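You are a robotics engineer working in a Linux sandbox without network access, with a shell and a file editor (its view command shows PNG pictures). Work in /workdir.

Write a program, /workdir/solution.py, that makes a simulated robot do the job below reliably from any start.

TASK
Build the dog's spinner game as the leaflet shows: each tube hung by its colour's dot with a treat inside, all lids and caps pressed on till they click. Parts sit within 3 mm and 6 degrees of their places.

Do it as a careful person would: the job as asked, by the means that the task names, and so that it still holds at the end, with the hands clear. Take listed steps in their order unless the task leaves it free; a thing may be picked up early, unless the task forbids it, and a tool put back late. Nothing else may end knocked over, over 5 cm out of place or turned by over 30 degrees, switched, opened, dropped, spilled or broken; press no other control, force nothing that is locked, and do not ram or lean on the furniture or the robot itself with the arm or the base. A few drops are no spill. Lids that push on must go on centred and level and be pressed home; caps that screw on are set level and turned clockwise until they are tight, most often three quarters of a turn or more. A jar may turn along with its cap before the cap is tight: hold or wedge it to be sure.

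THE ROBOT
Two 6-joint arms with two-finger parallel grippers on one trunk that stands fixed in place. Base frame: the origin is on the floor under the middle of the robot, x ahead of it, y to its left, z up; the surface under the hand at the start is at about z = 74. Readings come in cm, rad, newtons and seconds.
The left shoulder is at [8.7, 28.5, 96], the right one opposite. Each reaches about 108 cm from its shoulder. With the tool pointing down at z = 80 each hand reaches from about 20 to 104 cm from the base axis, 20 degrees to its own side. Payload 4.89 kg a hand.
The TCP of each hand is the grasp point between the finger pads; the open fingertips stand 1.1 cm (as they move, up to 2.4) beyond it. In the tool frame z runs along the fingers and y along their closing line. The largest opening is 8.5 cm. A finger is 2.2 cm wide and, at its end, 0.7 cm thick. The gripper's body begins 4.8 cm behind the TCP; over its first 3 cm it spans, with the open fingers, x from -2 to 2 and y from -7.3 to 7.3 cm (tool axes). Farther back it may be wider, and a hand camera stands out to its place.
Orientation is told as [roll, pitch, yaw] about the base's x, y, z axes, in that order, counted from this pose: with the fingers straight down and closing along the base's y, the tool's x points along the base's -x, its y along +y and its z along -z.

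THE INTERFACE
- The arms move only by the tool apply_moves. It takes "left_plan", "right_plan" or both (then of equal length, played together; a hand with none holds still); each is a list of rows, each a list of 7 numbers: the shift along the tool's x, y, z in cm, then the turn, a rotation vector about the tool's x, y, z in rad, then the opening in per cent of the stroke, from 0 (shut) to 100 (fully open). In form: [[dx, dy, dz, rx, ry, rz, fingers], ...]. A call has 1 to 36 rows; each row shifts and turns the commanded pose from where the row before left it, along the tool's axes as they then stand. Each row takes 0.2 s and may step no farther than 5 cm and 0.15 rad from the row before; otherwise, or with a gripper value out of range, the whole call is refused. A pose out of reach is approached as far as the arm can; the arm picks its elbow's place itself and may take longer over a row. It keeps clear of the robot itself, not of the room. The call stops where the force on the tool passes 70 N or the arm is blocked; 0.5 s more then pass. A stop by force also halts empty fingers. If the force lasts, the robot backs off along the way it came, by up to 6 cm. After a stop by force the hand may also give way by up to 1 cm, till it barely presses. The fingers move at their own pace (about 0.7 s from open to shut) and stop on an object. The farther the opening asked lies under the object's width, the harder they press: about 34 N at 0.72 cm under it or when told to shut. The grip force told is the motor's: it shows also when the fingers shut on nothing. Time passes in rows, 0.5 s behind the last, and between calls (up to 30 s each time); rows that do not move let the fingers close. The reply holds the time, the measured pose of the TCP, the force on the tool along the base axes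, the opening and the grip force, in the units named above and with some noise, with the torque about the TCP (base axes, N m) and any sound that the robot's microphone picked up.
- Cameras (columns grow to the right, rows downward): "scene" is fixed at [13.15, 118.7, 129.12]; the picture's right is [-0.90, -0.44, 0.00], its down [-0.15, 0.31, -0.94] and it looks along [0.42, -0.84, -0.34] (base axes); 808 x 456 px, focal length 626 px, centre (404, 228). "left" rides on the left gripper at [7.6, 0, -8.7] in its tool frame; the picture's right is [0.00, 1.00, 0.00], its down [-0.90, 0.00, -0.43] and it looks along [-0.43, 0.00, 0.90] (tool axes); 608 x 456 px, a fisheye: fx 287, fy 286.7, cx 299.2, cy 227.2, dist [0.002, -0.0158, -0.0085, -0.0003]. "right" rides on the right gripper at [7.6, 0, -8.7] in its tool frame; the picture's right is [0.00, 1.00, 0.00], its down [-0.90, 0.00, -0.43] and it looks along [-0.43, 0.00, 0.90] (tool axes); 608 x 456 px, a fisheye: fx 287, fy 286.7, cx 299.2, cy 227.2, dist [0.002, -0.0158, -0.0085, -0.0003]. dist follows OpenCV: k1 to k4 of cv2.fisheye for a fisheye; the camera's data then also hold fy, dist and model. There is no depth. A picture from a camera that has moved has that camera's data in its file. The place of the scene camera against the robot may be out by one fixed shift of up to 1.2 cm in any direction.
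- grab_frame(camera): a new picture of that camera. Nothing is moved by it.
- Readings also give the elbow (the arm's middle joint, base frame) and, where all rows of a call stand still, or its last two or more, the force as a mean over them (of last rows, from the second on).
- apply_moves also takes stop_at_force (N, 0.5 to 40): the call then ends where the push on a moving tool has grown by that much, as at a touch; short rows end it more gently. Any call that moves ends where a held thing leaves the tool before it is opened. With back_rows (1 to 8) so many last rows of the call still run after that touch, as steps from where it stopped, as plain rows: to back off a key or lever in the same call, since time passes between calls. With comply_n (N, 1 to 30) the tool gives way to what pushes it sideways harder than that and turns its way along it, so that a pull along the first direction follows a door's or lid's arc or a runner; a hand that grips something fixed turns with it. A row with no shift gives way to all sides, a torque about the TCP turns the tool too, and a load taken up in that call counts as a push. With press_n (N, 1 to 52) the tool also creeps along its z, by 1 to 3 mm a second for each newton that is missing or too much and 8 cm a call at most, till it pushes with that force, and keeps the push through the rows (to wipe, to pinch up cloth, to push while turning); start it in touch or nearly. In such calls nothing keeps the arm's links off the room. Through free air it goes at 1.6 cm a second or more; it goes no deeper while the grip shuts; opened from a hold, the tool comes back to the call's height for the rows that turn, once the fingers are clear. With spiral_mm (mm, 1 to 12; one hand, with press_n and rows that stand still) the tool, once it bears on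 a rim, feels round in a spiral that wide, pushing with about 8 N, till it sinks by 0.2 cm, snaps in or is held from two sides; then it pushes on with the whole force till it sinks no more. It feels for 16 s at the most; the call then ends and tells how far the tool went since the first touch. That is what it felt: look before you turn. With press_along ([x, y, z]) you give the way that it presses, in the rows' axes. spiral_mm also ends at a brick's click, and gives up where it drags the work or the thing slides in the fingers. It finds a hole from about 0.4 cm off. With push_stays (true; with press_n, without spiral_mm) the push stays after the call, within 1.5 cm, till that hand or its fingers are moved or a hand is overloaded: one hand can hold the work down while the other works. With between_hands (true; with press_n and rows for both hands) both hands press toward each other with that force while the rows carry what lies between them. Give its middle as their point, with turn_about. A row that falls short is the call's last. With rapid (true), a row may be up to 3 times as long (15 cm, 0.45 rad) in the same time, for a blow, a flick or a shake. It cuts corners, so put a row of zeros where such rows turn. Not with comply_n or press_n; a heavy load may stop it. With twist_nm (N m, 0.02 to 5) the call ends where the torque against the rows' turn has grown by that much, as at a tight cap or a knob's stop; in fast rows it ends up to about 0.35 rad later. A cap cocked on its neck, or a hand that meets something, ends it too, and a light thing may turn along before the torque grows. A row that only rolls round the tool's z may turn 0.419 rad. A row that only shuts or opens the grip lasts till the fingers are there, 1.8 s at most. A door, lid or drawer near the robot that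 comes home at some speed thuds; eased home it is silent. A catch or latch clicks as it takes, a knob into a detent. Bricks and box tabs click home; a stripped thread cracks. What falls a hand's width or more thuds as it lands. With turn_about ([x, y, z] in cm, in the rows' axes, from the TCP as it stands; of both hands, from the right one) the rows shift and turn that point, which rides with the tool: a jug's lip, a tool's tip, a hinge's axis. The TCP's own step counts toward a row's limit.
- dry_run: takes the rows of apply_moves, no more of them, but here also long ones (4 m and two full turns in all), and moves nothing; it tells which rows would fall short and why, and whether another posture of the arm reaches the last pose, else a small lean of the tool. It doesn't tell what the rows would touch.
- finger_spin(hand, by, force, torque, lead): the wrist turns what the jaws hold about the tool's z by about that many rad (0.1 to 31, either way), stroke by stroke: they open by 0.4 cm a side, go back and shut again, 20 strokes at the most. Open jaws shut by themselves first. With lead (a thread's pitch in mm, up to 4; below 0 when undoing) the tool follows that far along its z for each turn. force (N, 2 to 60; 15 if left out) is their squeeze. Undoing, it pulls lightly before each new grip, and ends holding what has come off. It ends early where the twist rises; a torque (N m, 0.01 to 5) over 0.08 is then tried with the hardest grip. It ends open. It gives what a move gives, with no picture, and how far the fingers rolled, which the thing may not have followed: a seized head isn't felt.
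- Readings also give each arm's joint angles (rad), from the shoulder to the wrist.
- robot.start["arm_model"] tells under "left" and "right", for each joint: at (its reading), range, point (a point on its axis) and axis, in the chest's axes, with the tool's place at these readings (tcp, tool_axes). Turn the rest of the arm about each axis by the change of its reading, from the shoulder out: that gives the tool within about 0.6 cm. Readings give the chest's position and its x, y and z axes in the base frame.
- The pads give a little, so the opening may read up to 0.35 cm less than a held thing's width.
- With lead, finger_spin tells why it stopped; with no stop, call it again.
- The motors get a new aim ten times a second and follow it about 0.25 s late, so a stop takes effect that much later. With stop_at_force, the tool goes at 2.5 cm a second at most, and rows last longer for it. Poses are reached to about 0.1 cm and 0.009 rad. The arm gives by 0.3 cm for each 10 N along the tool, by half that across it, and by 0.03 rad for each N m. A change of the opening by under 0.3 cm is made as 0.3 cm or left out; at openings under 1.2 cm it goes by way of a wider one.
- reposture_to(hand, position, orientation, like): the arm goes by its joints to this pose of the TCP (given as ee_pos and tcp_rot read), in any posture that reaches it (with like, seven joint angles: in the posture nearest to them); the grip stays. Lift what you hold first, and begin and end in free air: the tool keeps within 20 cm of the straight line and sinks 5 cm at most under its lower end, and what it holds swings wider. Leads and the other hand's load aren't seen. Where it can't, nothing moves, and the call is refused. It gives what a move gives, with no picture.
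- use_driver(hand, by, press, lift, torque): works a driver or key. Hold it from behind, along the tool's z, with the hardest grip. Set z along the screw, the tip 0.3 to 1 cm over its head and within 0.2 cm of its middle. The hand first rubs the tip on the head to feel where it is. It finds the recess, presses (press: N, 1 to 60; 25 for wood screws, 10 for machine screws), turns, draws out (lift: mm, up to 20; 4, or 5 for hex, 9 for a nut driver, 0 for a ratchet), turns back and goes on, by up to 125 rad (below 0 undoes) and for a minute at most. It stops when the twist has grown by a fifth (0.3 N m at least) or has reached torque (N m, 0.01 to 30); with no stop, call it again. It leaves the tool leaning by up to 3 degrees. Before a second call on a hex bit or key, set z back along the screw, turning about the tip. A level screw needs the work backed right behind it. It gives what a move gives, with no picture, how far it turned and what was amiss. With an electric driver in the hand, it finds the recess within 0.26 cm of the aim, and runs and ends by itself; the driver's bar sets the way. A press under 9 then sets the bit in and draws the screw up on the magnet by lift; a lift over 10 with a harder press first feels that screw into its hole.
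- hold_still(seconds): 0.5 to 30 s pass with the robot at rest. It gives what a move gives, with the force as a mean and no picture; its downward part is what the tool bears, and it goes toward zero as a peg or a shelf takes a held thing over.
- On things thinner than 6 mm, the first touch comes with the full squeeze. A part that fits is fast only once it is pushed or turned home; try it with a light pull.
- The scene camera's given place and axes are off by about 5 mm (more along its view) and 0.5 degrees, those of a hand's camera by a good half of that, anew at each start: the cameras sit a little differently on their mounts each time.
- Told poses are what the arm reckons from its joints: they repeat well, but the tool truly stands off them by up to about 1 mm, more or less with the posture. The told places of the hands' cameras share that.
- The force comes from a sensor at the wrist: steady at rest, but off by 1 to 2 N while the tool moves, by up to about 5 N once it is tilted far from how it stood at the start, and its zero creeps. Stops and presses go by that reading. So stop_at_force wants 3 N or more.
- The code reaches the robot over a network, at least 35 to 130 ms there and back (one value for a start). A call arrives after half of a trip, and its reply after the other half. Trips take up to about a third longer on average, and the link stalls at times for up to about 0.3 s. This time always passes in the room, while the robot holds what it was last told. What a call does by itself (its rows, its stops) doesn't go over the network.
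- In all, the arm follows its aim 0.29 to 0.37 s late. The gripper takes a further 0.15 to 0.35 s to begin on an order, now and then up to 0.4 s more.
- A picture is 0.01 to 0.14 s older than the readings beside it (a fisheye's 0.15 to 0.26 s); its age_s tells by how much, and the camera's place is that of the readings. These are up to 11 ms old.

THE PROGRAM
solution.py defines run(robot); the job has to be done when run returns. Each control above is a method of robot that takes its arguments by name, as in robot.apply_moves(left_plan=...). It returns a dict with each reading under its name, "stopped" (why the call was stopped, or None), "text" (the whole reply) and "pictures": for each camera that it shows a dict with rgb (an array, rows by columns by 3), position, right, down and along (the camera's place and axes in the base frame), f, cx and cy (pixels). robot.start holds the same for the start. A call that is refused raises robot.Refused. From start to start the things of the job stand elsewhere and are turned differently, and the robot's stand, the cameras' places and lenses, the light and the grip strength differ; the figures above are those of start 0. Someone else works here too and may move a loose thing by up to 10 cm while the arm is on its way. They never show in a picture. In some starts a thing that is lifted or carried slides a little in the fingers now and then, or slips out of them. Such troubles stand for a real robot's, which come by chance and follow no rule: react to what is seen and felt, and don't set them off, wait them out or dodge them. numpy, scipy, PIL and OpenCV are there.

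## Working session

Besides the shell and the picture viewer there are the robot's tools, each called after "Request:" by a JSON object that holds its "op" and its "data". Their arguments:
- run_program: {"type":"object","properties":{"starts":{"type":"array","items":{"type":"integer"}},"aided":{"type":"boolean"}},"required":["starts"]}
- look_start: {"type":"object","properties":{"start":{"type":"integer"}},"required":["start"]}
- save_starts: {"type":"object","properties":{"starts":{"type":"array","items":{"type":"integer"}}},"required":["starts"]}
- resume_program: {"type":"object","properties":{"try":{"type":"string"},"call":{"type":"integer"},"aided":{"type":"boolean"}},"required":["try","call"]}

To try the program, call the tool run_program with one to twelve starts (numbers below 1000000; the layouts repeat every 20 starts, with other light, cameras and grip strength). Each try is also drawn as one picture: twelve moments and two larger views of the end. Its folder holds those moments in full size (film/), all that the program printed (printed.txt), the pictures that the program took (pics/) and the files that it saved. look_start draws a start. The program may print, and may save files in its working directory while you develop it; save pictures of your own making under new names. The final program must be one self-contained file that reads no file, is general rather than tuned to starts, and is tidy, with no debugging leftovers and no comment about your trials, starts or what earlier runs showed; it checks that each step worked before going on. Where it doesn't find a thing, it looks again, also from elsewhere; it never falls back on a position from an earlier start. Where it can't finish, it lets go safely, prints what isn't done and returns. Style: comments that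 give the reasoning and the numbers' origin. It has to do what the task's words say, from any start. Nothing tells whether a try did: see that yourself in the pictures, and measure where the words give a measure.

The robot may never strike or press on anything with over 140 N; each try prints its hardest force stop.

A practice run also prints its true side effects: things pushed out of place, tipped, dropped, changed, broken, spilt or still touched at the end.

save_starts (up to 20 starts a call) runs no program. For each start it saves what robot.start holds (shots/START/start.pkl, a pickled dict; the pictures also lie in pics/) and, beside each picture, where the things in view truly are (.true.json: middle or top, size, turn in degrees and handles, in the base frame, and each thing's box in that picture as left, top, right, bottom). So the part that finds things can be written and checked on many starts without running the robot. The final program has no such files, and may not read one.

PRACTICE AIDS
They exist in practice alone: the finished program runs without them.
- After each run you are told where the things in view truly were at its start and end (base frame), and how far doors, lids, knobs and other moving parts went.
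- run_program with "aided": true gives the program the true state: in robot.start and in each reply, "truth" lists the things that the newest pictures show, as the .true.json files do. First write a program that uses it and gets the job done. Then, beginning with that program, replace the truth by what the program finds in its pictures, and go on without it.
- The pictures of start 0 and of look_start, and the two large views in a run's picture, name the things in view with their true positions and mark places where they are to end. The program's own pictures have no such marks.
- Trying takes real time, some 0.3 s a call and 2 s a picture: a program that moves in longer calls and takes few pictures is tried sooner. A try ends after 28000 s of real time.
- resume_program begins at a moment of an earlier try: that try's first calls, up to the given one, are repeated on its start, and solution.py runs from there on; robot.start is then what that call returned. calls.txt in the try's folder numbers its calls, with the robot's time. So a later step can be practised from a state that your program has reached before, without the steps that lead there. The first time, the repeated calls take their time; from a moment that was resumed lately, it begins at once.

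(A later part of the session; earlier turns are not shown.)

```bash
cd /workdir && cat src/c_finding.py src/d_arm.py
```

```text
# ---------------------------------------------------------------------------- finding things

UNSEEN, GREY, WHITE, BROWN, RED, YELLOW, BLUE, GREEN, OTHER = range(9)
CELL = 0.4
# The part of the room that the arms can reach with the hand pointing down.
XS, YS = np.arange(28, 108, CELL), np.arange(-72, 64, CELL)


def tints(rgb):
    """ln(red / green) and ln(blue / green): unlike brightness, these hardly change with shade."""
    logs = np.log(np.maximum(rgb, 0) + 6.0)
    return logs[..., [0, 2]] - logs[..., [1]]


def table_tint(views, table):
    """One camera's colour cast: the commonest tint in front of the robot is the grey table's."""
    points = grid(np.arange(45, 86), np.arange(-40, 31), [table])
    found = np.vstack([tints(view.colours(view.project(points)[None])[0][view.shows(points, ())]) for view in views])
    counts, u, v = np.histogram2d(*found.T, bins=120, range=[(-0.6, 0.6)] * 2)
    i, j = np.unravel_index(ndimage.gaussian_filter(counts, 3).argmax(), counts.shape)
    return np.array([u[i], v[j]]) + 0.005


def filled(view, outlines):
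    """The pixels within closed outlines. Their points must lie close: the lens bends straight lines."""
    mask = np.zeros(view.rgb.shape[:2], np.uint8)
    for uv in view.project(outlines).round().astype(np.int32):
        cv2.fillPoly(mask, [uv], 1)
    return mask > 0


def silhouette(view, placed_solids):
    faces = np.vstack([carry(T, solid.corners[solid.hull.simplices]) for solid, T in placed_solids])
    return filled(view, np.linspace(faces, np.roll(faces, -1, 1), 10, axis=2).reshape(-1, 30, 3))


@functools.lru_cache(maxsize=64)
def colour_classes(view):
    """Each pixel's class. The limits lie midway between the tints measured on the things."""
    rgb = cv2.GaussianBlur(view.rgb.astype(np.float32), (0, 0), 0.7)
    u, v = np.moveaxis(tints(rgb) - view.arm.cast, -1, 0)
    u = np.where(rgb[..., 0] > 248, np.maximum(u, 0.06), u)  # a clipped channel reads too low
    v = np.where(rgb[..., 2] > 248, np.maximum(v, 0), v)
    green = np.ascontiguousarray(view.rgb[..., 1])
    neutral = (abs(u) < 0.1) & (abs(v) < 0.14)
    bright = rgb[..., 1] > 1.17 * cv2.medianBlur(green, 81)  # against the table around it
    classes = np.select(
        [u > 0.62, (v < -0.68) & (u > -0.2), (u < -0.15) & (v > 0.15), (u < -0.25) & (v < -0.15),
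         neutral & bright, neutral, (u > 0.05) & (v < -0.12)],
        [RED, YELLOW, BLUE, GREEN, WHITE, GREY, BROWN], OTHER).astype(np.uint8)
    classes[silhouette(view, [(solid, view.tool) for solid in view.fingers])] = UNSEEN
    pixels = grid(*map(np.arange, classes.shape))[:, ::-1]
    classes[~view.framed(pixels).reshape(classes.shape)] = UNSEEN
    return classes


@functools.lru_cache(maxsize=64)
def edge_picture(view):
    slope = ndimage.gaussian_gradient_magnitude(view.rgb[..., 0].astype(np.float32), 1.2)
    return (slope / EDGE_FLOOR).clip(0, 1.5) / 1.5


def sample(image, uv):
    uv = np.asarray(uv, np.float32)
    return cv2.remap(image, uv[..., 0], uv[..., 1], cv2.INTER_NEAREST)


def shifted(layer, offset):
    """The map whose value at each cell is the layer's at that cell plus the offset."""
    M = np.array([[1, 0, -offset[1] / CELL], [0, 1, -offset[0] / CELL]])
    return cv2.warpAffine(layer, M, layer.shape[::-1])


# Points that lie within each part, where every picture must show its colour, and points just
# beside it, which many pictures see past. A lid's sides are as dark as the table; its top counts.
PROBES = {
    'board': (grid(np.linspace(-15, 15, 9), (-6, 3.5, 6), [2.5]),
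              np.vstack([grid(np.linspace(-15, 15, 9), (-8.5, 8.5), [2.5]), grid((-17.5, 17.5), (-5, 0, 5), [2.5])])),
    'post': (grid((-0.6, 0.6), (-1.7, 1.7), (1, 4, 7, 10.5)),
             np.vstack([grid((-1.7, 1.7), (-1.5, 1.5), (1, 7, 10.5)), grid([0], (-2.9, 2.9), (1, 7, 10.5))])),
    'tube': (np.vstack([lathe((1.6, 1), (1.6, 4), (1.6, 8.5), count=6), grid((-2.6, -2.3, 2.3, 2.6), [0], [6])]),
             np.vstack([lathe((3, 1), (3, 8.5), count=6), grid([0], (-2.6, 2.6), [6])])),
    'treat': (np.vstack([circle(0.6, 1, 6), [[0, 0, 1]]]), circle(1.9, 1, 8)),
    'lid': (circle(1.8, 1.5, 12), np.vstack([circle(3.3, 1.5, 8), circle(0.4, 1.5, 4)])),
    'cap': (grid((-0.8, 0.8), (-2, 0, 2), (0.5, 1.5)),
            np.vstack([grid((-2, 2), (-1.8, 0, 1.8), [1.5]), grid((-0.6, 0.6), (-3.2, 3.2), [1.5])])),
}


def is_round(kind, T):
    """Whether a part in this pose looks the same when it is turned about the upright."""
    return kind == 'treat' or kind == 'lid' and abs(T[2, 2]) > 0.9


def within(kind, T):
    """The points that show the colour of a part in this pose. Of a fallen lid only what faces up is bright."""
    if kind != 'lid' or T[2, 2] > 0.9:
        return carry(T, PROBES[kind][0])
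    skirt = carry(T, lathe((2.33, 0.05), (2.33, 0.7), (2.33, 1.35), count=24))
    return skirt[skirt[:, 2] > skirt[:, 2].max() - 0.5]


def beside(kind, rest):
    """The points just beside a part that rests so: round a fallen one, a ring level with its upper side."""
    if rest[2, 2] > 0.99:
        return carry(rest, PROBES[kind][1])
    axis, across = rest[:3, 2], unit(np.cross(UP, rest[:3, 2]))
    frame = pose(carry(rest, SHAPES[kind].centre))
    frame[:3, :3] = np.column_stack([axis, across, np.cross(axis, across)])
    x, y, z = carry(inverse(frame) @ rest, SHAPES[kind].corners).max(0)
    ring = carry(frame, rectangle(x + 0.9, y + 0.9, z))
    return np.vstack([along(ring[k - 1], ring[k], 3) for k in range(4)])


def hollowness(kind, T, views):
    """By what share the middle of a flat-lying lid or cap is darker than its rim: it is shaded if the open side is up."""
    rim = circle(2.32, 0, 24) if kind == 'lid' else grid((-1.12, 1.12), np.linspace(-2, 2, 9), [0])
    face = T @ pose((0, 0, SHAPES[kind].high[2] * (T[2, 2] > 0)))
    middle, rim = (np.array([np.median(view.colours(view.project(carry(face, points))[None])[..., 1]) for view in views])
                   for points in (rim * (0.75 if kind == 'lid' else 0.5), rim))
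    return 1 - np.median(middle / rim)


def turned_to_pins(T, views, others):
    """The tube's pose, turned about its axis to where its hubs and pins show best."""
    def score(turn):
        tried = T @ level((0, 0, 0), turn)
        strengths = [0.0]
        for view in views:
            in_camera = inverse(view.camera()) @ tried
            uv, normals, points = visible_outline(SHAPES['tube'], in_camera, view, others)
            stubs = abs(points[:, 0]) > 2.2
            if stubs.any():
                strengths.extend(edge_strength(view, uv[stubs], normals[stubs], 0.5).max(1))
        return np.mean(np.sqrt(strengths))

    return T @ level((0, 0, 0), max(np.arange(-90, 90, 5) * DEG, key=score))


def covered(things, margin):
    """The cells that lie under these shapes or within the margin of them."""
    cells = grid(XS, YS)
    mask = np.zeros(len(cells), bool)
    for shape, T in things:
        outline = ConvexHull(carry(T, shape.corners)[:, :2]).equations
        near = np.linalg.norm(cells - T[:2, 3], axis=1) < 2 * shape.radius + margin
        mask[near] |= (cells[near] @ outline[:, :2].T + outline[:, 2]).max(1) < margin
    return mask.reshape(len(XS), len(YS))


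class Survey:
    """Pictures from all over the table, merged into level maps of what colour is where."""

    def __init__(self, views, table):
        self.views, self.table = views, table
        self.classes = {view: colour_classes(view) for view in views}
        self.layers, self.edge_maps = {}, {}

    def discount(self, wooden):
        """Blanks out the brown that the known wooden things, the table's rim and the floor account for."""
        grey = ndimage.binary_erosion(self.table_top(), iterations=round(2.4 / CELL), border_value=1)
        j, i = cv2.findContours(grey.astype(np.uint8), cv2.RETR_EXTERNAL, cv2.CHAIN_APPROX_NONE)[0][0][:, 0].T
        outline = np.column_stack([XS[i], YS[j], 0 * i + self.table])
        for view in self.views:
            known = silhouette(view, [(solid, T) for shape, T in wooden for solid in shape.solids])
            known = ndimage.binary_dilation(known, iterations=3) | ~filled(view, outline[None])
            self.classes[view] = np.where(known & (colour_classes(view) == BROWN), UNSEEN, colour_classes(view))
        self.layers = {}

    def cell_pixels(self, view, height):
        return view.project(grid(XS, YS, [self.table + height])).reshape(len(XS), len(YS), 2)

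    def share(self, colour, height):
        """For each cell at this height, the share of the pictures that show the colour there."""
        height = round(height * 2) / 2
        if height not in self.layers:
            self.layers[height] = np.array([sample(self.classes[view], self.cell_pixels(view, height))
                                            for view in self.views])
        layer = self.layers[height]
        return ((layer == colour).sum(0) / ((layer != UNSEEN).sum(0) + 0.3)).astype(np.float32)

    def edges(self, height):
        """For each cell at this height, how plain an edge the pictures show there, from 0 to 1."""
        height = round(height * 2) / 2
        if height not in self.edge_maps:
            total = seen = 0.3
            for view in self.views:
                uv = self.cell_pixels(view, height)
                shown = sample(colour_classes(view), uv) != UNSEEN
                total, seen = total + sample(edge_picture(view), uv) * shown, seen + shown
            self.edge_maps[height] = ((total - 0.3) / seen).astype(np.float32)
        return self.edge_maps[height]

    def table_top(self):
        """The cells of the table: the hull of the grey patches over 100 cm2, and a 2 cm wooden rim."""
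        patches, _ = ndimage.label(ndimage.binary_opening(self.share(GREY, 0) > 0.5, iterations=2))
        cells = np.argwhere((patches > 0) & (np.bincount(patches.ravel())[patches] * CELL ** 2 > 100))
        top = np.zeros(patches.shape, np.uint8)
        cv2.fillConvexPoly(top, cv2.convexHull(cells[:, ::-1].astype(np.int32)), 1)
        return ndimage.binary_dilation(top, iterations=round(2 / CELL))

    def clutter(self):
        """Cells where hardly a picture shows the table or its rim: something stands there."""
        bare = self.share(GREY, 0) + self.share(BROWN, 0)
        return ndimage.binary_opening(bare < 0.15) & self.table_top()

    def candidates(self, kind, colour, rest, area, count, by_edges=False):
        """The scores and poses at which a part likeliest lies in the area, in the way that `rest` gives."""
        if not area.any():
            return []
        if by_edges:
            outline = carry(rest, SHAPES[kind].outline(carry(inverse(rest), 100 * UP))[0])
            inside, outside, chart = outline[::1 + len(outline) // 50], within(kind, rest), self.edges
        else:
            inside, outside, chart = within(kind, rest), beside(kind, rest), functools.partial(self.share, colour)
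        weighted = [(p, 1 / len(inside)) for p in inside] + [(p, -0.8 * (not by_edges) / len(outside)) for p in outside]
        shares = {z: chart(z) for z in {p[2] for p, _ in weighted}}
        yaws = np.arange(0, 1 if is_round(kind, rest) else 180, 5 if kind == 'board' or by_edges else 10) * DEG
        if 0.1 < rest[2, 2] < 0.99:
            yaws = np.concatenate([yaws, yaws + np.pi])
        scores = np.array([sum(weight * shifted(shares[p[2]], carry(level((0, 0, 0), yaw), p))
                               for p, weight in weighted) for yaw in yaws])
        best = scores.max(0) * area
        peaks = np.argwhere((best == ndimage.maximum_filter(best, 7)) & (best > 0.15))
        peaks = sorted(peaks, key=lambda cell: -best[tuple(cell)])[:count]
        return [(best[i, j], level((XS[i], YS[j], self.table), yaws[scores[:, i, j].argmax()]) @ rest) for i, j in peaks]

    def nearest_views(self, kind, T, others):
        """The four nearest pictures that show most of a part in this pose."""
        points = within(kind, T)
        views = [view for view in self.views if view.shows(points, others).mean() > 0.6]
        return sorted(views, key=lambda view: np.linalg.norm(view.camera()[:3, 3] - points.mean(0)))[:4]

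    def saw_closely(self, point):
        """Whether two pictures show the point from within 27 cm; a sweep's are taken from 38 cm and more."""
        return sum(np.linalg.norm(view.camera()[:3, 3] - point) < 27 and view.shows(point[None], ())[0]
                   for view in self.views) >= 2

    def judge(self, kind, colour, T, others):
        """Fits a candidate to its nearest pictures. Gives its pose and a grade from 0 to 1."""
        shape, views = SHAPES[kind], self.nearest_views(kind, T, others)
        if not views:
            return T, 0.0

        def refit(T, spread):
            return fit(shape, T, views, spread, others, about=level(carry(T, shape.centre), 0))

        T, support = refit(T, (0.6, 0.6, 0, 0, 0, 0 if is_round(kind, T) else 0.4 / shape.radius + 0.05))
        if kind == 'tube' and support > 0.4:
            T, support = refit(turned_to_pins(T, views, others), (0.3, 0.3, 0, 0, 0, 0.05))
        if abs(T[2, 2]) < 0.99 and support > 0.15:  # what has fallen may lie askew on something
            for scale in (1, 0.5):
                askew, better = refit(T, scale * np.array([0.6, 0.6, 0.8, 0.2, 0.2, 0.1]))
                if better > support + 0.06:
                    T, support = askew, better
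        points = within(kind, T)
        seen = np.concatenate([sample(colour_classes(view), view.project(points)[None])[0][view.shows(points, others)]
                               for view in views] + [[OTHER]])
        return T, np.nan_to_num(support) * np.mean(seen == colour)

    def is_wrong_way_up(self, kind, T, others):
        """A lid's or a cap's outline fits either way up; only its shading tells."""
        views = self.nearest_views(kind, T, others)[:3]
        return kind in ('lid', 'cap') and abs(T[2, 2]) > 0.9 and views and (hollowness(kind, T, views) > 0.23) != (T[2, 2] < 0)

    def search(self, kind, colour, places, count, others):
        """Poses and grades of parts that lie apart, the best first. places holds (rest, area) pairs."""
        shape, found = SHAPES[kind], []
        poses = [entry for rest, area in places for entry in self.candidates(kind, colour, rest, area, count)]
        poses = [T for _, T in sorted(poses, key=lambda entry: -entry[0])[:count + len(places) // 3]]
        if len(places) > 1:  # the colours don't tell its ends apart
            poses += [end_for_end(kind, T) for T in poses if kind != 'treat']
        tried = [self.judge(kind, colour, T, others) for T in poses]
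        for T, grade in sorted(tried, key=lambda entry: -entry[1]):
            if len(places) > 1 and self.is_wrong_way_up(kind, T, others):
                continue
            points = np.vstack([within(kind, T), carry(T, shape.centre)])
            if all(Solid(carry(U, shape.corners)).distance(points).min() > 0.2 for U, _ in found):
                found.append((T, grade))
        return found

    def wall(self, board):
        """The x of the card stands' foot: a long step from grey to white behind the board."""
        layers = []
        for view in self.views:
            uv = self.cell_pixels(view, 0)
            neutral = np.isin(sample(self.classes[view], uv), (GREY, WHITE))
            shade = np.where(neutral, np.log(view.colours(uv)[..., 1].clip(1)), np.nan)
            layers.append((shade[3:] - shade[:-3]).clip(-0.3, 0.3)[:, abs(YS - board[1, 3]) < 40])
        layers = np.array(layers)
        step = (np.nansum(layers, 0) / np.isfinite(layers).sum(0).clip(1)).mean(1) * (XS[3:] > board[0, 3] + 7)
        return XS[step.argmax() + 1] if step.max() > 0.05 else XS[-1]


# ---------------------------------------------------------------------------- the arms


class Setback(Exception):
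    """A step did not work or something is not where it was. The table is looked over anew."""


class Arm:
    """One arm. The robot's rows are relative, so this keeps track of the pose that it aims at."""

    def __init__(self, robot, name):
        self.robot, self.name = robot, name
        self.side = 1 if name == 'left' else -1
        self.readings = robot.start
        self.aim = self.measured()
        self.asked = self.opening()
        self.heard = ''
        self.offsets = []  # for each picture, how the camera's told place stood to the told TCP
        self.mount = np.zeros(6)  # how the camera stands off its told pose
        self.cast = None  # the camera's colour cast
        self.load = self.load_pose = None  # the part in the fingers, and its pose in the tool's axes
        self.taken_from = self.taken_width = None  # the load's pose and the opening when it was taken
        self.base = np.array(robot.start['arm_model'][name]['point'][0]) + robot.start['chest position']

    def measured(self):
        T = pose(self.readings[self.name + '_ee_pos'])
        T[:3, :3] = Rotation.from_euler('xyz', self.readings[self.name + '_tcp_rot']).as_matrix() @ DOWN
        return T

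    def opening(self):
        return self.readings[self.name + '_opening']

    def squeeze(self):
        return self.readings[self.name + '_grip_force']

    def force(self):
        return np.array(self.readings.get(self.name + '_mean force', self.readings[self.name + '_ft_force']))

    def look(self):
        return View(self.robot.grab_frame(camera=self.name)['pictures'][self.name], self)

    def take(self, part):
        self.taken_from, self.taken_width = part.pose, self.opening()
        self.load, self.load_pose = part, inverse(self.measured()) @ part.pose

    def holds(self):
        return self.taken_width > 1 and abs(self.opening() - self.taken_width) < 0.3 and self.squeeze() > 0.5

    def carried(self):
        """Points on the load, in the tool's axes."""
        return carry(self.load_pose, self.load.shape.corners) if self.load else np.zeros((0, 3))

    def tool_for(self, goal):
        """The tool's pose that brings the load to the goal, with the closing line level."""
        T = levelled(goal @ inverse(self.load_pose))
        end = (0, 0, PIN_Z if self.load.kind == 'tube' else 0)  # the end that has to go in
        return pose(carry(goal, end) - carry(T @ self.load_pose, end)) @ T

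    def release(self):
        """Opens the fingers just clear of the load, and gives that part."""
        part, self.load = self.load, None
        part.pose = self.measured() @ self.load_pose
        self.move(opening=self.taken_width + 2 * RELEASE_GAP)
        return part

    # The lengths below are those of robot.start['arm_model']: the wrist's centre lies 24.2 behind
    # the TCP, 13.3 beside the arm's plane and 10 beyond the forearm; the two long links make 81.7.

    def bearing(self, T):
        """The direction of the arm's plane, and the wrist's centre as seen from the shoulder."""
        wrist = T[:3, 3] - 24.2 * T[:3, 2] - self.base
        aside = np.arcsin(min(1, 13.3 / np.hypot(*wrist[:2])))
        return np.arctan2(wrist[1], wrist[0]) + self.side * aside, wrist

    def wrist_joints(self, T):
        """The centres of the wrist's three housings, from the hand back to the forearm."""
        bearing, wrist = self.bearing(T)
        normal = heading(bearing + np.pi / 2)
        middle = wrist - 10 * unit(np.cross(T[:3, 2], normal))
        return self.base + [wrist, middle, middle - (wrist @ normal) * normal]

    def slack(self, T):
        """By how many cm the arm could stretch farther in this pose; below 0 if it can't take it."""
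        wrist, middle, forearm = self.wrist_joints(T)
        if angle_between(T[:3, 0], unit(middle - wrist)) > 163 * DEG:  # the last joint ends at 175
            return -1.0
        return 80.5 - np.linalg.norm(forearm - self.base)

    def body(self, T, *openings):
        """Points on the hand, at these openings, and on the wrist."""
        hand = carry(T, np.vstack([hand_points(round(opening, 1)) for opening in openings]))
        return np.vstack([hand, *(self.wrist_joints(T)[:, None] + HOUSING)])

    def between(self, start, goal, step):
        """Poses along a straight line. The hand turns the way round that its last joint allows."""
        ends = []
        for T in (start, goal):
            (yaw, lean), bearing = yaw_and_lean(T), self.bearing(T)[0]
            ends.append(np.array([*T[:3, 3], bearing + wrap(yaw - bearing), lean]))
        change = ends[1] - ends[0]
        count = int(np.ceil(max(np.linalg.norm(change[:3]) / step, np.linalg.norm(change[3:]) / 0.12, 1)))
        inner = [ends[0] + change * k / count for k in range(1, count)]
        return [tool_pose(p[:3], p[3], p[4]) for p in inner] + [goal]

    def move(self, *goals, opening=None, step=4.0, touch=None):
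        """Goes through the poses. Gives why it stopped early, or None.

        With touch, it goes slowly and stops where the push on the tool has grown by that much.
        """
        if opening is not None:
            self.asked = float(np.clip(opening, 0, STROKE))
        poses = [self.aim]
        for goal in goals:
            poses += self.between(poses[-1], goal, step)
        poses += [poses[-1]] * 2  # the arm follows 0.35 s late; two still rows let it arrive
        options = {'stop_at_force': touch} if touch else {}
        self.heard = ''
        for first in range(0, len(poses) - 1, 36):
            stretch = poses[first:first + 37]
            steps = [inverse(a) @ b for a, b in zip(stretch, stretch[1:])]
            rows = [np.round([*T[:3, 3], *Rotation.from_matrix(T[:3, :3]).as_rotvec(), 100 * self.asked / STROKE], 6)
                    .tolist() for T in steps]
            self.readings = self.robot.apply_moves(**{self.name + '_plan': rows}, **options)
            self.heard += str(self.readings.get('heard') or '')
            self.aim = stretch[-1]
            stopped = self.readings['stopped']
            if stopped:
                self.aim = self.measured()
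                if 'left the tool' in stopped and not self.load:  # the empty fingers only came off something
                    return self.move(*goals[-1:], step=step, touch=touch)
                return stopped
        return None

    def feel_in(self):
        """Feels round in a spiral, pressing straight down, until the load sinks into its seat."""
        still = [0.0] * 6 + [100 * self.asked / STROKE]
        self.readings = self.robot.apply_moves(**{self.name + '_plan': [still] * 2}, press_n=10, spiral_mm=5,
                                               press_along=(-self.aim[2, :3]).round(6).tolist())
        self.heard = str(self.readings.get('heard') or '')
        self.aim = self.measured()

    def go(self, *goals, **how):
        """A move through free air that has to arrive."""
        stopped = self.move(*goals, **how)
        miss = inverse(self.aim) @ self.measured()
        # Poses are reached to 1 mm and 0.009 rad; beyond that it is the tracked aim that is off.
        if np.linalg.norm(miss[:3, 3]) > 0.15 or Rotation.from_matrix(miss[:3, :3]).magnitude() > 0.012:
            self.aim = self.measured()
        if stopped or np.linalg.norm(miss[:3, 3]) > 1.5:
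            raise Setback(f'the {self.name} arm did not arrive: {stopped}')


# ---------------------------------------------------------------------------- free space

FINE = 0.2
MARGINS = (0.2, 0.4, 0.8, 1.4, 2.2)
STAND_HEIGHT, STAND_SLOPE = 27.0, 5.3  # the steeper card stand's top is 5 cm behind its foot
CLUTTER_HEIGHT = 2.5  # the other kits' pieces on the table are about 2 cm high
HOUSING = lathe((2, -5.7), (4.2, -4.2), (6, 0), count=16)  # the lower half of a ball round a wrist joint


@functools.lru_cache(maxsize=None)
def hand_points(opening):
    """Points on the fingers, the gripper, its camera and the wrist, in the tool's axes."""
    behind = [box((3, 9.6), (-2.2, 2.2), (-7.2, -12.5)), lathe((4.5, -14), (5.5, -29), count=12)]
    points = []
    for k, corners in enumerate(hand_solids(opening) + behind):
        faces = corners[ConvexHull(corners).simplices]
        points += [corners] + [along(face[i - 1], face[i], 0.5 if k < 2 else 1.5) for face in faces for i in range(3)]
    return np.unique(np.vstack(points).round(2), axis=0)


class Room:
    """A map of how high things stand. What is clear of it at one height is clear straight above."""

    def __init__(self, things, clutter, wall, table):
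        self.table = table
        size = (round(len(YS) * CELL / FINE), round(len(XS) * CELL / FINE))
        heights = CLUTTER_HEIGHT * cv2.resize(clutter.astype(np.float32), size)
        x = XS[0] + FINE * np.arange(size[1])
        heights = np.maximum(heights, ((x - wall + 0.5) * STAND_SLOPE).clip(0, STAND_HEIGHT)[:, None]).astype(np.float32)
        solids = [carry(T, solid.corners) for shape, T in things for solid in shape.solids]
        for corners in solids:
            footprint = np.zeros(heights.shape, np.float32)
            outline = cv2.convexHull(np.column_stack(self.cells(corners, heights.shape)[::-1]).astype(np.int32))
            cv2.fillConvexPoly(footprint, outline, float(corners[:, 2].max() - table))
            heights = np.maximum(heights, footprint)
        disks = [cv2.getStructuringElement(cv2.MORPH_ELLIPSE, (2 * round(m / FINE) + 1,) * 2) for m in MARGINS]
        self.heights = np.array([cv2.dilate(heights, disk) for disk in disks])

    @staticmethod
    def cells(points, shape):
        cells = np.rint((points[:, :2] - [XS[0], YS[0]]) / FINE).astype(int)
        return cells[:, 0].clip(0, shape[0] - 1), cells[:, 1].clip(0, shape[1] - 1)

    def clearance(self, points):
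        """How many of the MARGINS the points keep from everything; 0 if they touch."""
        i, j = self.cells(points, self.heights.shape[1:])
        return int((points[:, 2] - self.table > self.heights[:, i, j] + 0.15).all(1).sum())
```

```bash
cd /workdir && cat src/e_plan.py src/f_scene.py src/g_planner.py
```

```text
# ---------------------------------------------------------------------------- parts and grips

STAGES = ('post', 'tube', 'treat', 'lid', 'cap')  # the leaflet's order
COUNTS = {'post': 4, 'tube': 3, 'treat': 3, 'lid': 3, 'cap': 4}
COLOURS = {'post': BROWN, 'treat': BROWN, 'lid': WHITE, 'cap': GREEN}
# Where a part is gripped: the height of that point on its axis, and how far behind the fingertips it lies.
GRIPS = {'post': (9.1, 1.9), 'tube': (7.4, 1.9), 'treat': (1.1, 0.7), 'lid': (0.85, 0.55), 'cap': (0.85, 0.55)}
LYING_TUBE_GRIP = (8.3, 0.55)  # here the fingers close along the pins, so they keep above the hubs
LOWER_GRIPS = (3.6, 1.0)
LEANS = np.array([0, 10, -10, 18, -18, 26, -26, 34]) * DEG
# A quarter turn begins at one of these leans and ends at the other side's. Beyond 45 degrees
# one way the camera comes down on the table, and beyond 55 the other way the wrist does.
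TURNING_LEANS = np.array([-55, -50, -45, 45, 40, 35]) * DEG
GAPS = (1.0, 0.45)  # between each finger and the part, on the way down: the usual and a tight one
CRAMPED = (np.inf, 6, 3, 1, 0.3, 0)  # the cost of a pose by how many MARGINS it keeps


@dataclass(eq=False)
class Part:
    kind: str
    colour: int
    pose: np.ndarray
    place: int = None  # its number along the board once it is fitted
    clicked: bool = False

    @property
    def shape(self):
        return SHAPES[self.kind]

    @property
    def upright(self):
        return self.kind == 'treat' or self.pose[2, 2] > 0.97

    @property
    def round(self):
        return is_round(self.kind, self.pose)

    def middle(self):
        return carry(self.pose, self.shape.centre)

    def holds(self):
        """The points at which it can be gripped, each with how far behind the fingertips it lies. The
        first is the usual one; the others serve to draw a fallen part out of a corner."""
        height, depth = LYING_TUBE_GRIP if self.kind == 'tube' and not self.upright else GRIPS[self.kind]
        others = LOWER_GRIPS if self.kind in ('post', 'tube') and not self.upright else ()
        return [(carry(self.pose, (0, 0, z)), depth) for z in (height, *others)]

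    def closing_lines(self):
        """The level directions along which the fingers can close on it, with its width there."""
        size = self.shape.high - self.shape.low
        if self.round:
            lines = [(heading(a), size[1]) for a in np.arange(0, 180, 15) * DEG]
        elif self.kind in ('post', 'cap'):
            lines = [(self.pose[:3, k], size[k]) for k in (0, 1) if abs(self.pose[2, k]) < 0.6]
        elif self.upright:  # on the flats next to crosswise: on its corners a tube can roll in the jaws
            lines = [(heading(yaw_of(self.pose[:3, 1]) + turn), 4.1) for turn in (FACET / 2, -FACET / 2)]
        else:
            lines = [(np.cross(self.pose[:3, 2], UP), size[1])]
        return [(sign * heading(yaw_of(line)), width) for line, width in lines for sign in (1, -1)]

    def rest_nearest(self, T):
        """The way of resting, over the origin, that takes the least turn from the pose T."""
        up = T[2, :3]  # the upright in the part's own axes
        if self.kind in ('tube', 'lid') and abs(up[2]) < 0.7:
            wanted = unit(up * [1, 1, 0])
        else:
            wanted = np.sign(up) * (abs(up) == abs(up).max())
        turned = T @ pose(turn=unit(np.cross(wanted, up)) * angle_between(wanted, up))
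        return resting(self.kind, Rotation.from_matrix(turned[:3, :3]).as_rotvec())


@dataclass
class Grip:
    """One way to take a part."""
    arm: Arm
    part: Part
    tool: np.ndarray
    width: float
    opening: float
    cost: float

    def in_hand(self):
        return inverse(self.tool) @ self.part.pose


@dataclass
class Plan:
    """A grip, and the poses to which it takes the part and the tool: at a place on the board or on the table."""
    grip: Grip
    goal: np.ndarray
    tool: np.ndarray
    cost: float
    place: int = None


def lift_for_tips(T, width, floor):
    """How much higher the tool must stand for its fingertips to keep 2.5 mm off the floor."""
    return max(0, floor + 0.25 - carry(T, box((-1.1, 1.1), [0], [fingertip(width)]))[:, 2].min())


def gripping_pose(part, hold, closing, width, lean):
    """The tool's pose with the pads on a grip point, as far as what the part lies on allows."""
    point, depth = hold
    T = tool_pose(point, yaw_of(closing) - np.pi / 2, lean) @ pose((0, 0, depth - fingertip(width)))
    return raised(T, lift_for_tips(T, width, carry(part.pose, part.shape.corners)[:, 2].min()))


def turned_to_closing(goal, in_hand, closing):
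    """The goal of a round part, turned about the upright so that the fingers close along `closing`."""
    return spun(goal, yaw_of(closing) - yaw_of((goal @ inverse(in_hand))[:3, 1]), goal[:3, 3])


# ---------------------------------------------------------------------------- what is where

TABLE = 74.0  # as the task gives it; the cameras measure it anew on the board
FOUND = 0.5  # the share of its outline that a part must show where it is thought to be
CLEAR, LIKELY, DOUBTFUL = 0.6, 0.42, 0.2  # grades in the survey's pictures, which are taken from farther off


class Scene:
    """The board, the parts and what else stands on the table, as last seen."""

    def __init__(self):
        self.table = TABLE
        self.board = None
        self.dots = None  # the colours of the three places for tubes
        self.parts = []
        self.top = self.clutter = np.zeros((len(XS), len(YS)), bool)
        self.wall = XS[-1]

    def things(self, *but):
        """The shapes and poses of the board and all parts but these."""
        things = [(part.shape, part.pose) for part in self.parts if part not in but]
        return things + ([(SHAPES['board'], self.board)] if self.board is not None and 'board' not in but else [])

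    def room(self, *but):
        return Room(self.things(*but), self.clutter, self.wall, self.table)

    def aloft(self, T, carried=()):
        """The pose straight over T in which the hand, and the points that it carries, clear all
        parts, also a post that someone has set down elsewhere."""
        tops = [carry(part.pose, part.shape.corners)[:, 2].max() for part in self.parts if part.place is not None]
        lowest = carry(T, np.vstack([hand_points(4.0), np.reshape(carried, (-1, 3))]))[:, 2].min()
        return raised(T, max(0, max(tops + [self.table + POST_TOP]) + 1.3 - lowest))

    def loose(self, kind=None):
        return [part for part in self.parts if part.place is None and kind in (None, part.kind)]

    def strays(self):
        """The loose parts that have fallen over or lie on something."""
        return [part for part in self.loose() if not part.upright or part.middle()[2] > self.table + part.shape.centre[2] + 1]

    def fitted(self, kind, place):
        return next((part for part in self.parts if part.kind == kind and part.place == place), None)

    def open_places(self, kind):
        return [place for place in range(COUNTS[kind]) if not self.fitted(kind, place)]

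    def stage(self):
        """The kind of part whose turn it is; None when all are fitted."""
        return next((kind for kind in STAGES if self.open_places(kind)), None)

    def mates(self, kind, place):
        """The fitted parts that take this one."""
        if kind == 'tube':
            return [self.fitted('post', place), self.fitted('post', place + 1)]
        return [] if kind == 'post' else [self.fitted('post' if kind == 'cap' else 'tube', place)]

    def home(self, kind, place):
        """The pose in which a part belongs. The slots hold the posts upright, so all follows from the board."""
        hung = SLOT_FLOOR + FORK_FLOOR + PIN_RADIUS - PIN_Z
        height = {'post': SLOT_FLOOR, 'tube': hung, 'treat': hung + 0.3, 'lid': hung + TUBE_TOP - SKIRT,
                  'cap': SLOT_FLOOR + POST_TOP - SKIRT}[kind]
        x = (SLOT_X if kind in ('post', 'cap') else DOT_X)[place]
        return level(carry(self.board, (x, 0, height)), yaw_of(self.board[:3, 0]))

    def mouth(self, place):
        return carry(self.fitted('tube', place).pose, (0, 0, TUBE_TOP))

    def shift_board(self, T):
        """Takes a new measure of the board; what is fitted to it goes along."""
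        for part in self.parts:
            if part.place is not None:
                part.pose = T @ inverse(self.board) @ part.pose
        self.board = T

    def forget(self, part):
        """A part is not where it was thought to be; neither is what was fitted to it."""
        gone = [part] + [other for other in self.parts if other.place is not None and part in self.mates(other.kind, other.place)]
        self.parts = [other for other in self.parts if other not in gone]

    # ---- measuring in close pictures

    def measure(self, part, view, spread, about=None):
        """Fits the part to a new picture. Gives whether it is there."""
        about = level(part.middle(), 0) if about is None else about
        T, support = fit(part.shape, part.pose, [view], spread, self.things(part), about)
        if support > FOUND:
            part.pose = T
        return support > FOUND

    def measure_board(self, view):
        flat = level(self.board[:3, 3], yaw_of(self.board[:3, 0]))
        T, support = fit(SHAPES['board'], flat, [view], (0.4, 0.4, 0.15, 0.004, 0.004, 0.02), self.things('board'))
        if not support > FOUND:
            raise Setback('the board is not where it was')
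        self.shift_board(T)

    def measure_swing(self, tube, view):
        """A hung tube swings on its pins. Gives whether it is there."""
        return self.measure(tube, view, (0.05, 0.05, 0.05, 0.1, 0, 0), tube.pose @ pose((0, 0, PIN_Z)))

    def has_gone(self, part, view):
        """Whether the picture shows the part's place well, and the part is not there."""
        others = self.things(part)
        if view.shows(within(part.kind, part.pose), others).mean() < 0.7:
            return False
        spread = (0.4, 0.4, 0, 0, 0, 0 if part.round else 0.05)
        return fit(part.shape, part.pose, [view], spread, others, level(part.middle(), 0))[1] < 0.35

    # ---- finding things in a survey

    def find_board(self, survey):
        shape, tried = SHAPES['board'], []
        orders = [self.dots] if self.dots else list(itertools.permutations((RED, YELLOW, BLUE)))
        for _, T in survey.candidates('board', BROWN, np.eye(4), survey.table_top(), 2):
            views = sorted(survey.views, key=lambda view: np.linalg.norm(view.camera()[:3, 3] - T[:3, 3]))[:6]
            for half_turn in (0, np.pi):
                found, support = fit(shape, T @ level((0, 0, 0), half_turn), views, (1, 1, 0.5, 0, 0, 0.05))
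                # The outline fits both ways round; the dots lie along one side only.
                dots = carry(found, [(x, DOT_Y, BOARD_TOP) for x in DOT_X])
                seen = np.array([sample(survey.classes[view], view.project(dots)[None])[0] for view in views])
                order = max(orders, key=lambda order: (seen == order).sum())
                tried.append((np.nan_to_num(support) + (seen == order).mean(), found, order))
        if not tried or max(entry[0] for entry in tried) < 0.6:
            raise Setback('the board is not to be seen')
        _, found, self.dots = max(tried, key=lambda entry: entry[0])
        self.shift_board(found)
        self.top, self.wall = survey.table_top(), survey.wall(found)

    def missing(self):
        """The kinds, colours and numbers of the parts not found yet, the tall ones first: they hide the others."""
        wanted = [('tube', colour, 1) for colour in self.dots]
        wanted += [(kind, COLOURS[kind], COUNTS[kind]) for kind in ('post', 'cap', 'lid', 'treat')]
        lacking = [(kind, colour, count - sum((part.kind, part.colour) == (kind, colour) for part in self.parts))
                   for kind, colour, count in wanted]
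        return [entry for entry in lacking if entry[2]]

    def confirm_parts(self, survey):
        """Forgets the loose parts that the survey doesn't show where they were."""
        for part in self.loose():
            part.pose, grade = survey.judge(part.kind, part.colour, part.pose, self.things(part))
            if grade < LIKELY or not part.upright:
                self.forget(part)

    def find_parts(self, survey, fallen):
        """Looks for the missing parts: upright on the table or, if they may have fallen, in any
        way and on the board too. Gives the points that want a closer look."""
        board = covered([(SHAPES['board'], self.board)], 0)
        hints = []
        for kind, colour, count in self.missing():
            others = self.things()
            area = self.top & (XS < self.wall)[:, None] & ~covered(self.things('board'), 0.6)
            places = [(rest, area & ~board) for rest in (RESTS[kind] if fallen else RESTS[kind][:1])]
            if fallen:
                places += [(raised(rest, BOARD_TOP), area & board) for rest in RESTS[kind]]
            for T, grade in survey.search(kind, colour, places, count + 2, others)[:count + 3]:
                part = Part(kind, colour, T)
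                if count and (grade > FOUND and survey.saw_closely(part.middle()) if fallen else grade > LIKELY):
                    self.parts.append(part)
                    count -= 1
                elif count > 0 and grade > DOUBTFUL and not survey.saw_closely(part.middle()):
                    hints.append(part.middle())
                    count -= grade > CLEAR  # then the weaker hints can wait
        self.clutter = survey.clutter() & ~covered(self.things(), 2.5)
        return hints


# ---------------------------------------------------------------------------- choosing what to do


def cheapest(plans):
    return min(filter(None, plans), key=lambda plan: plan.cost, default=None)


class Planner:
    """Chooses the next part, the arm and the grip, so that both ends of the way are in reach and free."""

    def __init__(self, scene, arms):
        self.scene, self.arms = scene, arms
        self.failed = []  # grips that came to nothing; others are preferred to those like them

    def strain(self, arm, T, room, *openings, carried=()):
        """The cost of taking this pose from above: infinite if out of reach or in the way of something."""
        slack = min(arm.slack(T), arm.slack(self.scene.aloft(T, carried)))
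        if slack < 0.5 or T[1, 3] * arm.side < -28:  # farther across is the other arm's side
            return np.inf
        return CRAMPED[room.clearance(arm.body(T, *openings))] + 0.4 * max(0, 3 - slack)

    def grip(self, arm, part, T, width, room):
        """The grip with the tool in this pose, or None."""
        yaw, lean = yaw_and_lean(T)
        # An upright hand sees and presses best; one that leans its camera up sees least.
        cost = abs(lean) / (10 * DEG) * (1 if lean > 0 else 1.4) + 0.1 * abs(yaw)
        cost += 1.5 * (part.kind == 'post' and width > 2) + 0.01 * max(0, -T[1, 3] * arm.side)
        cost += 4 * sum(other.arm is arm and np.allclose(other.tool[:, 3], T[:, 3], atol=2)
                        and other.tool[:3, 1] @ T[:3, 1] > 0.9 for other in self.failed)
        turns = (-FACET / 2, FACET / 2) if part.kind == 'lid' and part.upright else (0,)  # to feel for its flats
        grips = []
        for k, gap in enumerate(GAPS):
            strain = max(self.strain(arm, spun(T, turn, part.middle()), room, width, width + 2 * gap,
                                     carried=carry(inverse(T) @ part.pose, part.shape.corners)) for turn in turns)
            if strain < np.inf:
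                grips.append(Grip(arm, part, T, width, width + 2 * gap, cost + strain + 3 * k))
            if strain <= CRAMPED[2]:
                break
        return cheapest(grips)

    def grips(self, part):
        room = self.scene.room(part)
        ways = itertools.product(self.arms, part.holds(), part.closing_lines(), LEANS)
        grips = [self.grip(arm, part, gripping_pose(part, hold, closing, width, lean), width, room)
                 for arm, hold, (closing, width), lean in ways]
        return sorted(filter(None, grips), key=lambda grip: grip.cost)

    def turning_grips(self, part):
        """Grips from which a quarter turn about the closing line sets the part more upright,
        each with the way in which it then rests."""
        room, found = self.scene.room(part), []
        for (closing, width), lean in itertools.product(part.closing_lines(), TURNING_LEANS):
            T = gripping_pose(part, part.holds()[0], closing, width, lean)
            rest = part.rest_nearest(pose(turn=np.sign(lean) * np.pi / 2 * closing) @ part.pose)
            if rest[2, 2] > part.pose[2, 2] + 0.4:
                # The fingertips must keep off the table at that end too.
                there = rest @ inverse(part.pose) @ T
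                T = part.pose @ inverse(rest) @ raised(there, lift_for_tips(there, width, 0))
                found += [(self.grip(arm, part, T, width, room), rest) for arm in self.arms]
        return sorted((entry for entry in found if entry[0]), key=lambda entry: entry[0].cost)

    def placing(self, grip, goal, room, place=None):
        """The plan that takes the gripped part to the goal, or None."""
        in_hand = grip.in_hand()
        T = goal @ inverse(in_hand)
        cost = grip.cost + 0.1 * abs(yaw_and_lean(T)[0]) + self.strain(
            grip.arm, T, room, grip.width, grip.width + 2 * RELEASE_GAP, carried=carry(in_hand, grip.part.shape.corners))
        if place is None:
            cost += CRAMPED[room.clearance(carry(raised(goal, 0.3), grip.part.shape.points))]
        return Plan(grip, goal, T, cost, place) if cost < np.inf else None

    def direct_plan(self, kind, place, grips):
        """The cheapest plan that takes one of the grips to the place, or None."""
        scene, best = self.scene, None
        home, room = scene.home(kind, place), scene.room(*scene.mates(kind, place))
        if kind == 'treat':  # it is let go with its middle just over the tube's mouth
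            home = level(scene.mouth(place) - 0.15 * UP, 0)
        # A lid that is held from front and back keeps its tube from tipping on the pins under the push.
        lines = [scene.board[:3, k] for k in ((0, 1) if kind in ('post', 'treat') else (1,))]
        for grip in grips:
            if best and grip.cost >= best.cost:
                break
            if kind == 'tube' and grip.part.colour != scene.dots[place]:
                continue
            in_hand = grip.in_hand()
            if grip.part.round:
                goals = [turned_to_closing(home, in_hand, sign * line) for line in lines for sign in (1, -1)]
            else:
                goals = [home, home @ level((0, 0, 0), np.pi)]
            best = cheapest([best] + [self.placing(grip, goal, room, place) for goal in goals
                                      if max(abs((goal @ inverse(in_hand))[:3, 1] @ line) for line in lines) > 0.9])
        return best

    def free_spots(self, part):
        """Open spots well within the table's top and the arms' reach, the best first."""
        scene = self.scene
        free = scene.top & (XS < scene.wall)[:, None] & ~scene.clutter & ~covered(scene.things(part), 0)
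        space, cells = ndimage.distance_transform_edt(free).ravel() * CELL, grid(XS, YS)
        worth = np.minimum(space, 9) - 0.03 * np.linalg.norm(cells - part.pose[:2, 3], axis=1)
        worth[(space < 4.5) | (cells[:, 0] > 84) | (abs(cells[:, 1]) > 50)] = -np.inf
        spots = []
        while len(spots) < 8 and worth.max() > -np.inf:
            spots.append(cells[worth.argmax()])
            worth[np.linalg.norm(cells - spots[-1], axis=1) < 10] = -np.inf
        return spots

    def table_plans(self, part, options):
        """For each free spot and turn, the cheapest way to set the part down there. options holds
        grips, each with the way in which the part is to rest."""
        room = self.scene.room(part)
        for spot, yaw in itertools.product(self.free_spots(part), np.arange(0, 360, 30) * DEG):
            plan = cheapest(self.placing(grip, level((*spot, self.scene.table), yaw) @ rest, room)
                            for grip, rest in options[:6])
            if plan:
                yield plan

    def moving_plans(self, part):
        """The ways to set the part down elsewhere, resting as it does."""
        rest = part.rest_nearest(part.pose)
        return self.table_plans(part, [(grip, rest) for grip in self.grips(part)])

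    def onward_cost(self, part):
        """The cost of the part's next step from where it lies: a quarter turn, or the way to its place."""
        if not part.upright:
            return min([grip.cost for grip, _ in self.turning_grips(part)] + [np.inf])
        if part.kind != self.scene.stage():
            return 0.0
        grips = self.grips(part)
        plan = cheapest(self.direct_plan(part.kind, place, grips) for place in self.scene.open_places(part.kind))
        return plan.cost if plan else np.inf

    def detour_plan(self, part):
        """A plan to set the part down where, and turned so that, its next step can be done."""
        was, judged = part.pose, []
        for plan in sorted(self.moving_plans(part), key=lambda plan: plan.cost):
            part.pose = plan.goal
            plan.cost += self.onward_cost(part)
            part.pose = was
            judged.append(plan)
            if len(judged) > 8 and cheapest(judged).cost < np.inf:
                break
        return cheapest(plan for plan in judged if plan.cost < np.inf)

    def clearing_plan(self, part):
        """A plan to take the nearest neighbour that can be taken out of a cramped part's way."""
        def distance(T):
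            return np.linalg.norm((T - part.pose)[:2, 3])

        for other in sorted(self.scene.loose(), key=lambda other: distance(other.pose)):
            if other is not part and distance(other.pose) < 16:
                plan = cheapest(plan for plan in self.moving_plans(other) if distance(plan.goal) > 20)
                if plan:
                    return plan
        return None

    def next_plan(self):
        scene, kind = self.scene, self.scene.stage()
        for part in scene.strays():  # first, as they may lie in the way
            plan = cheapest(self.table_plans(part, self.turning_grips(part))) or self.detour_plan(part)
            if plan:
                return plan
        ready = [part for part in scene.loose(kind) if part not in scene.strays()]
        grips = sorted((grip for part in ready for grip in self.grips(part)), key=lambda grip: grip.cost)
        plans = list(filter(None, (self.direct_plan(kind, place, grips) for place in scene.open_places(kind))))
        if plans:  # the hardest place goes first, while there is the widest choice of parts for it
            easiest = min(plan.grip.cost for plan in plans)
            return max((plan for plan in plans if plan.grip.cost < easiest + 4), key=lambda plan: plan.cost)
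        for make, parts in ((self.detour_plan, ready), (self.clearing_plan, scene.loose(kind))):
            plan = next(filter(None, map(make, parts)), None)
            if plan:
                return plan
        raise Setback(f'no {kind} is seen where it can be taken')
```

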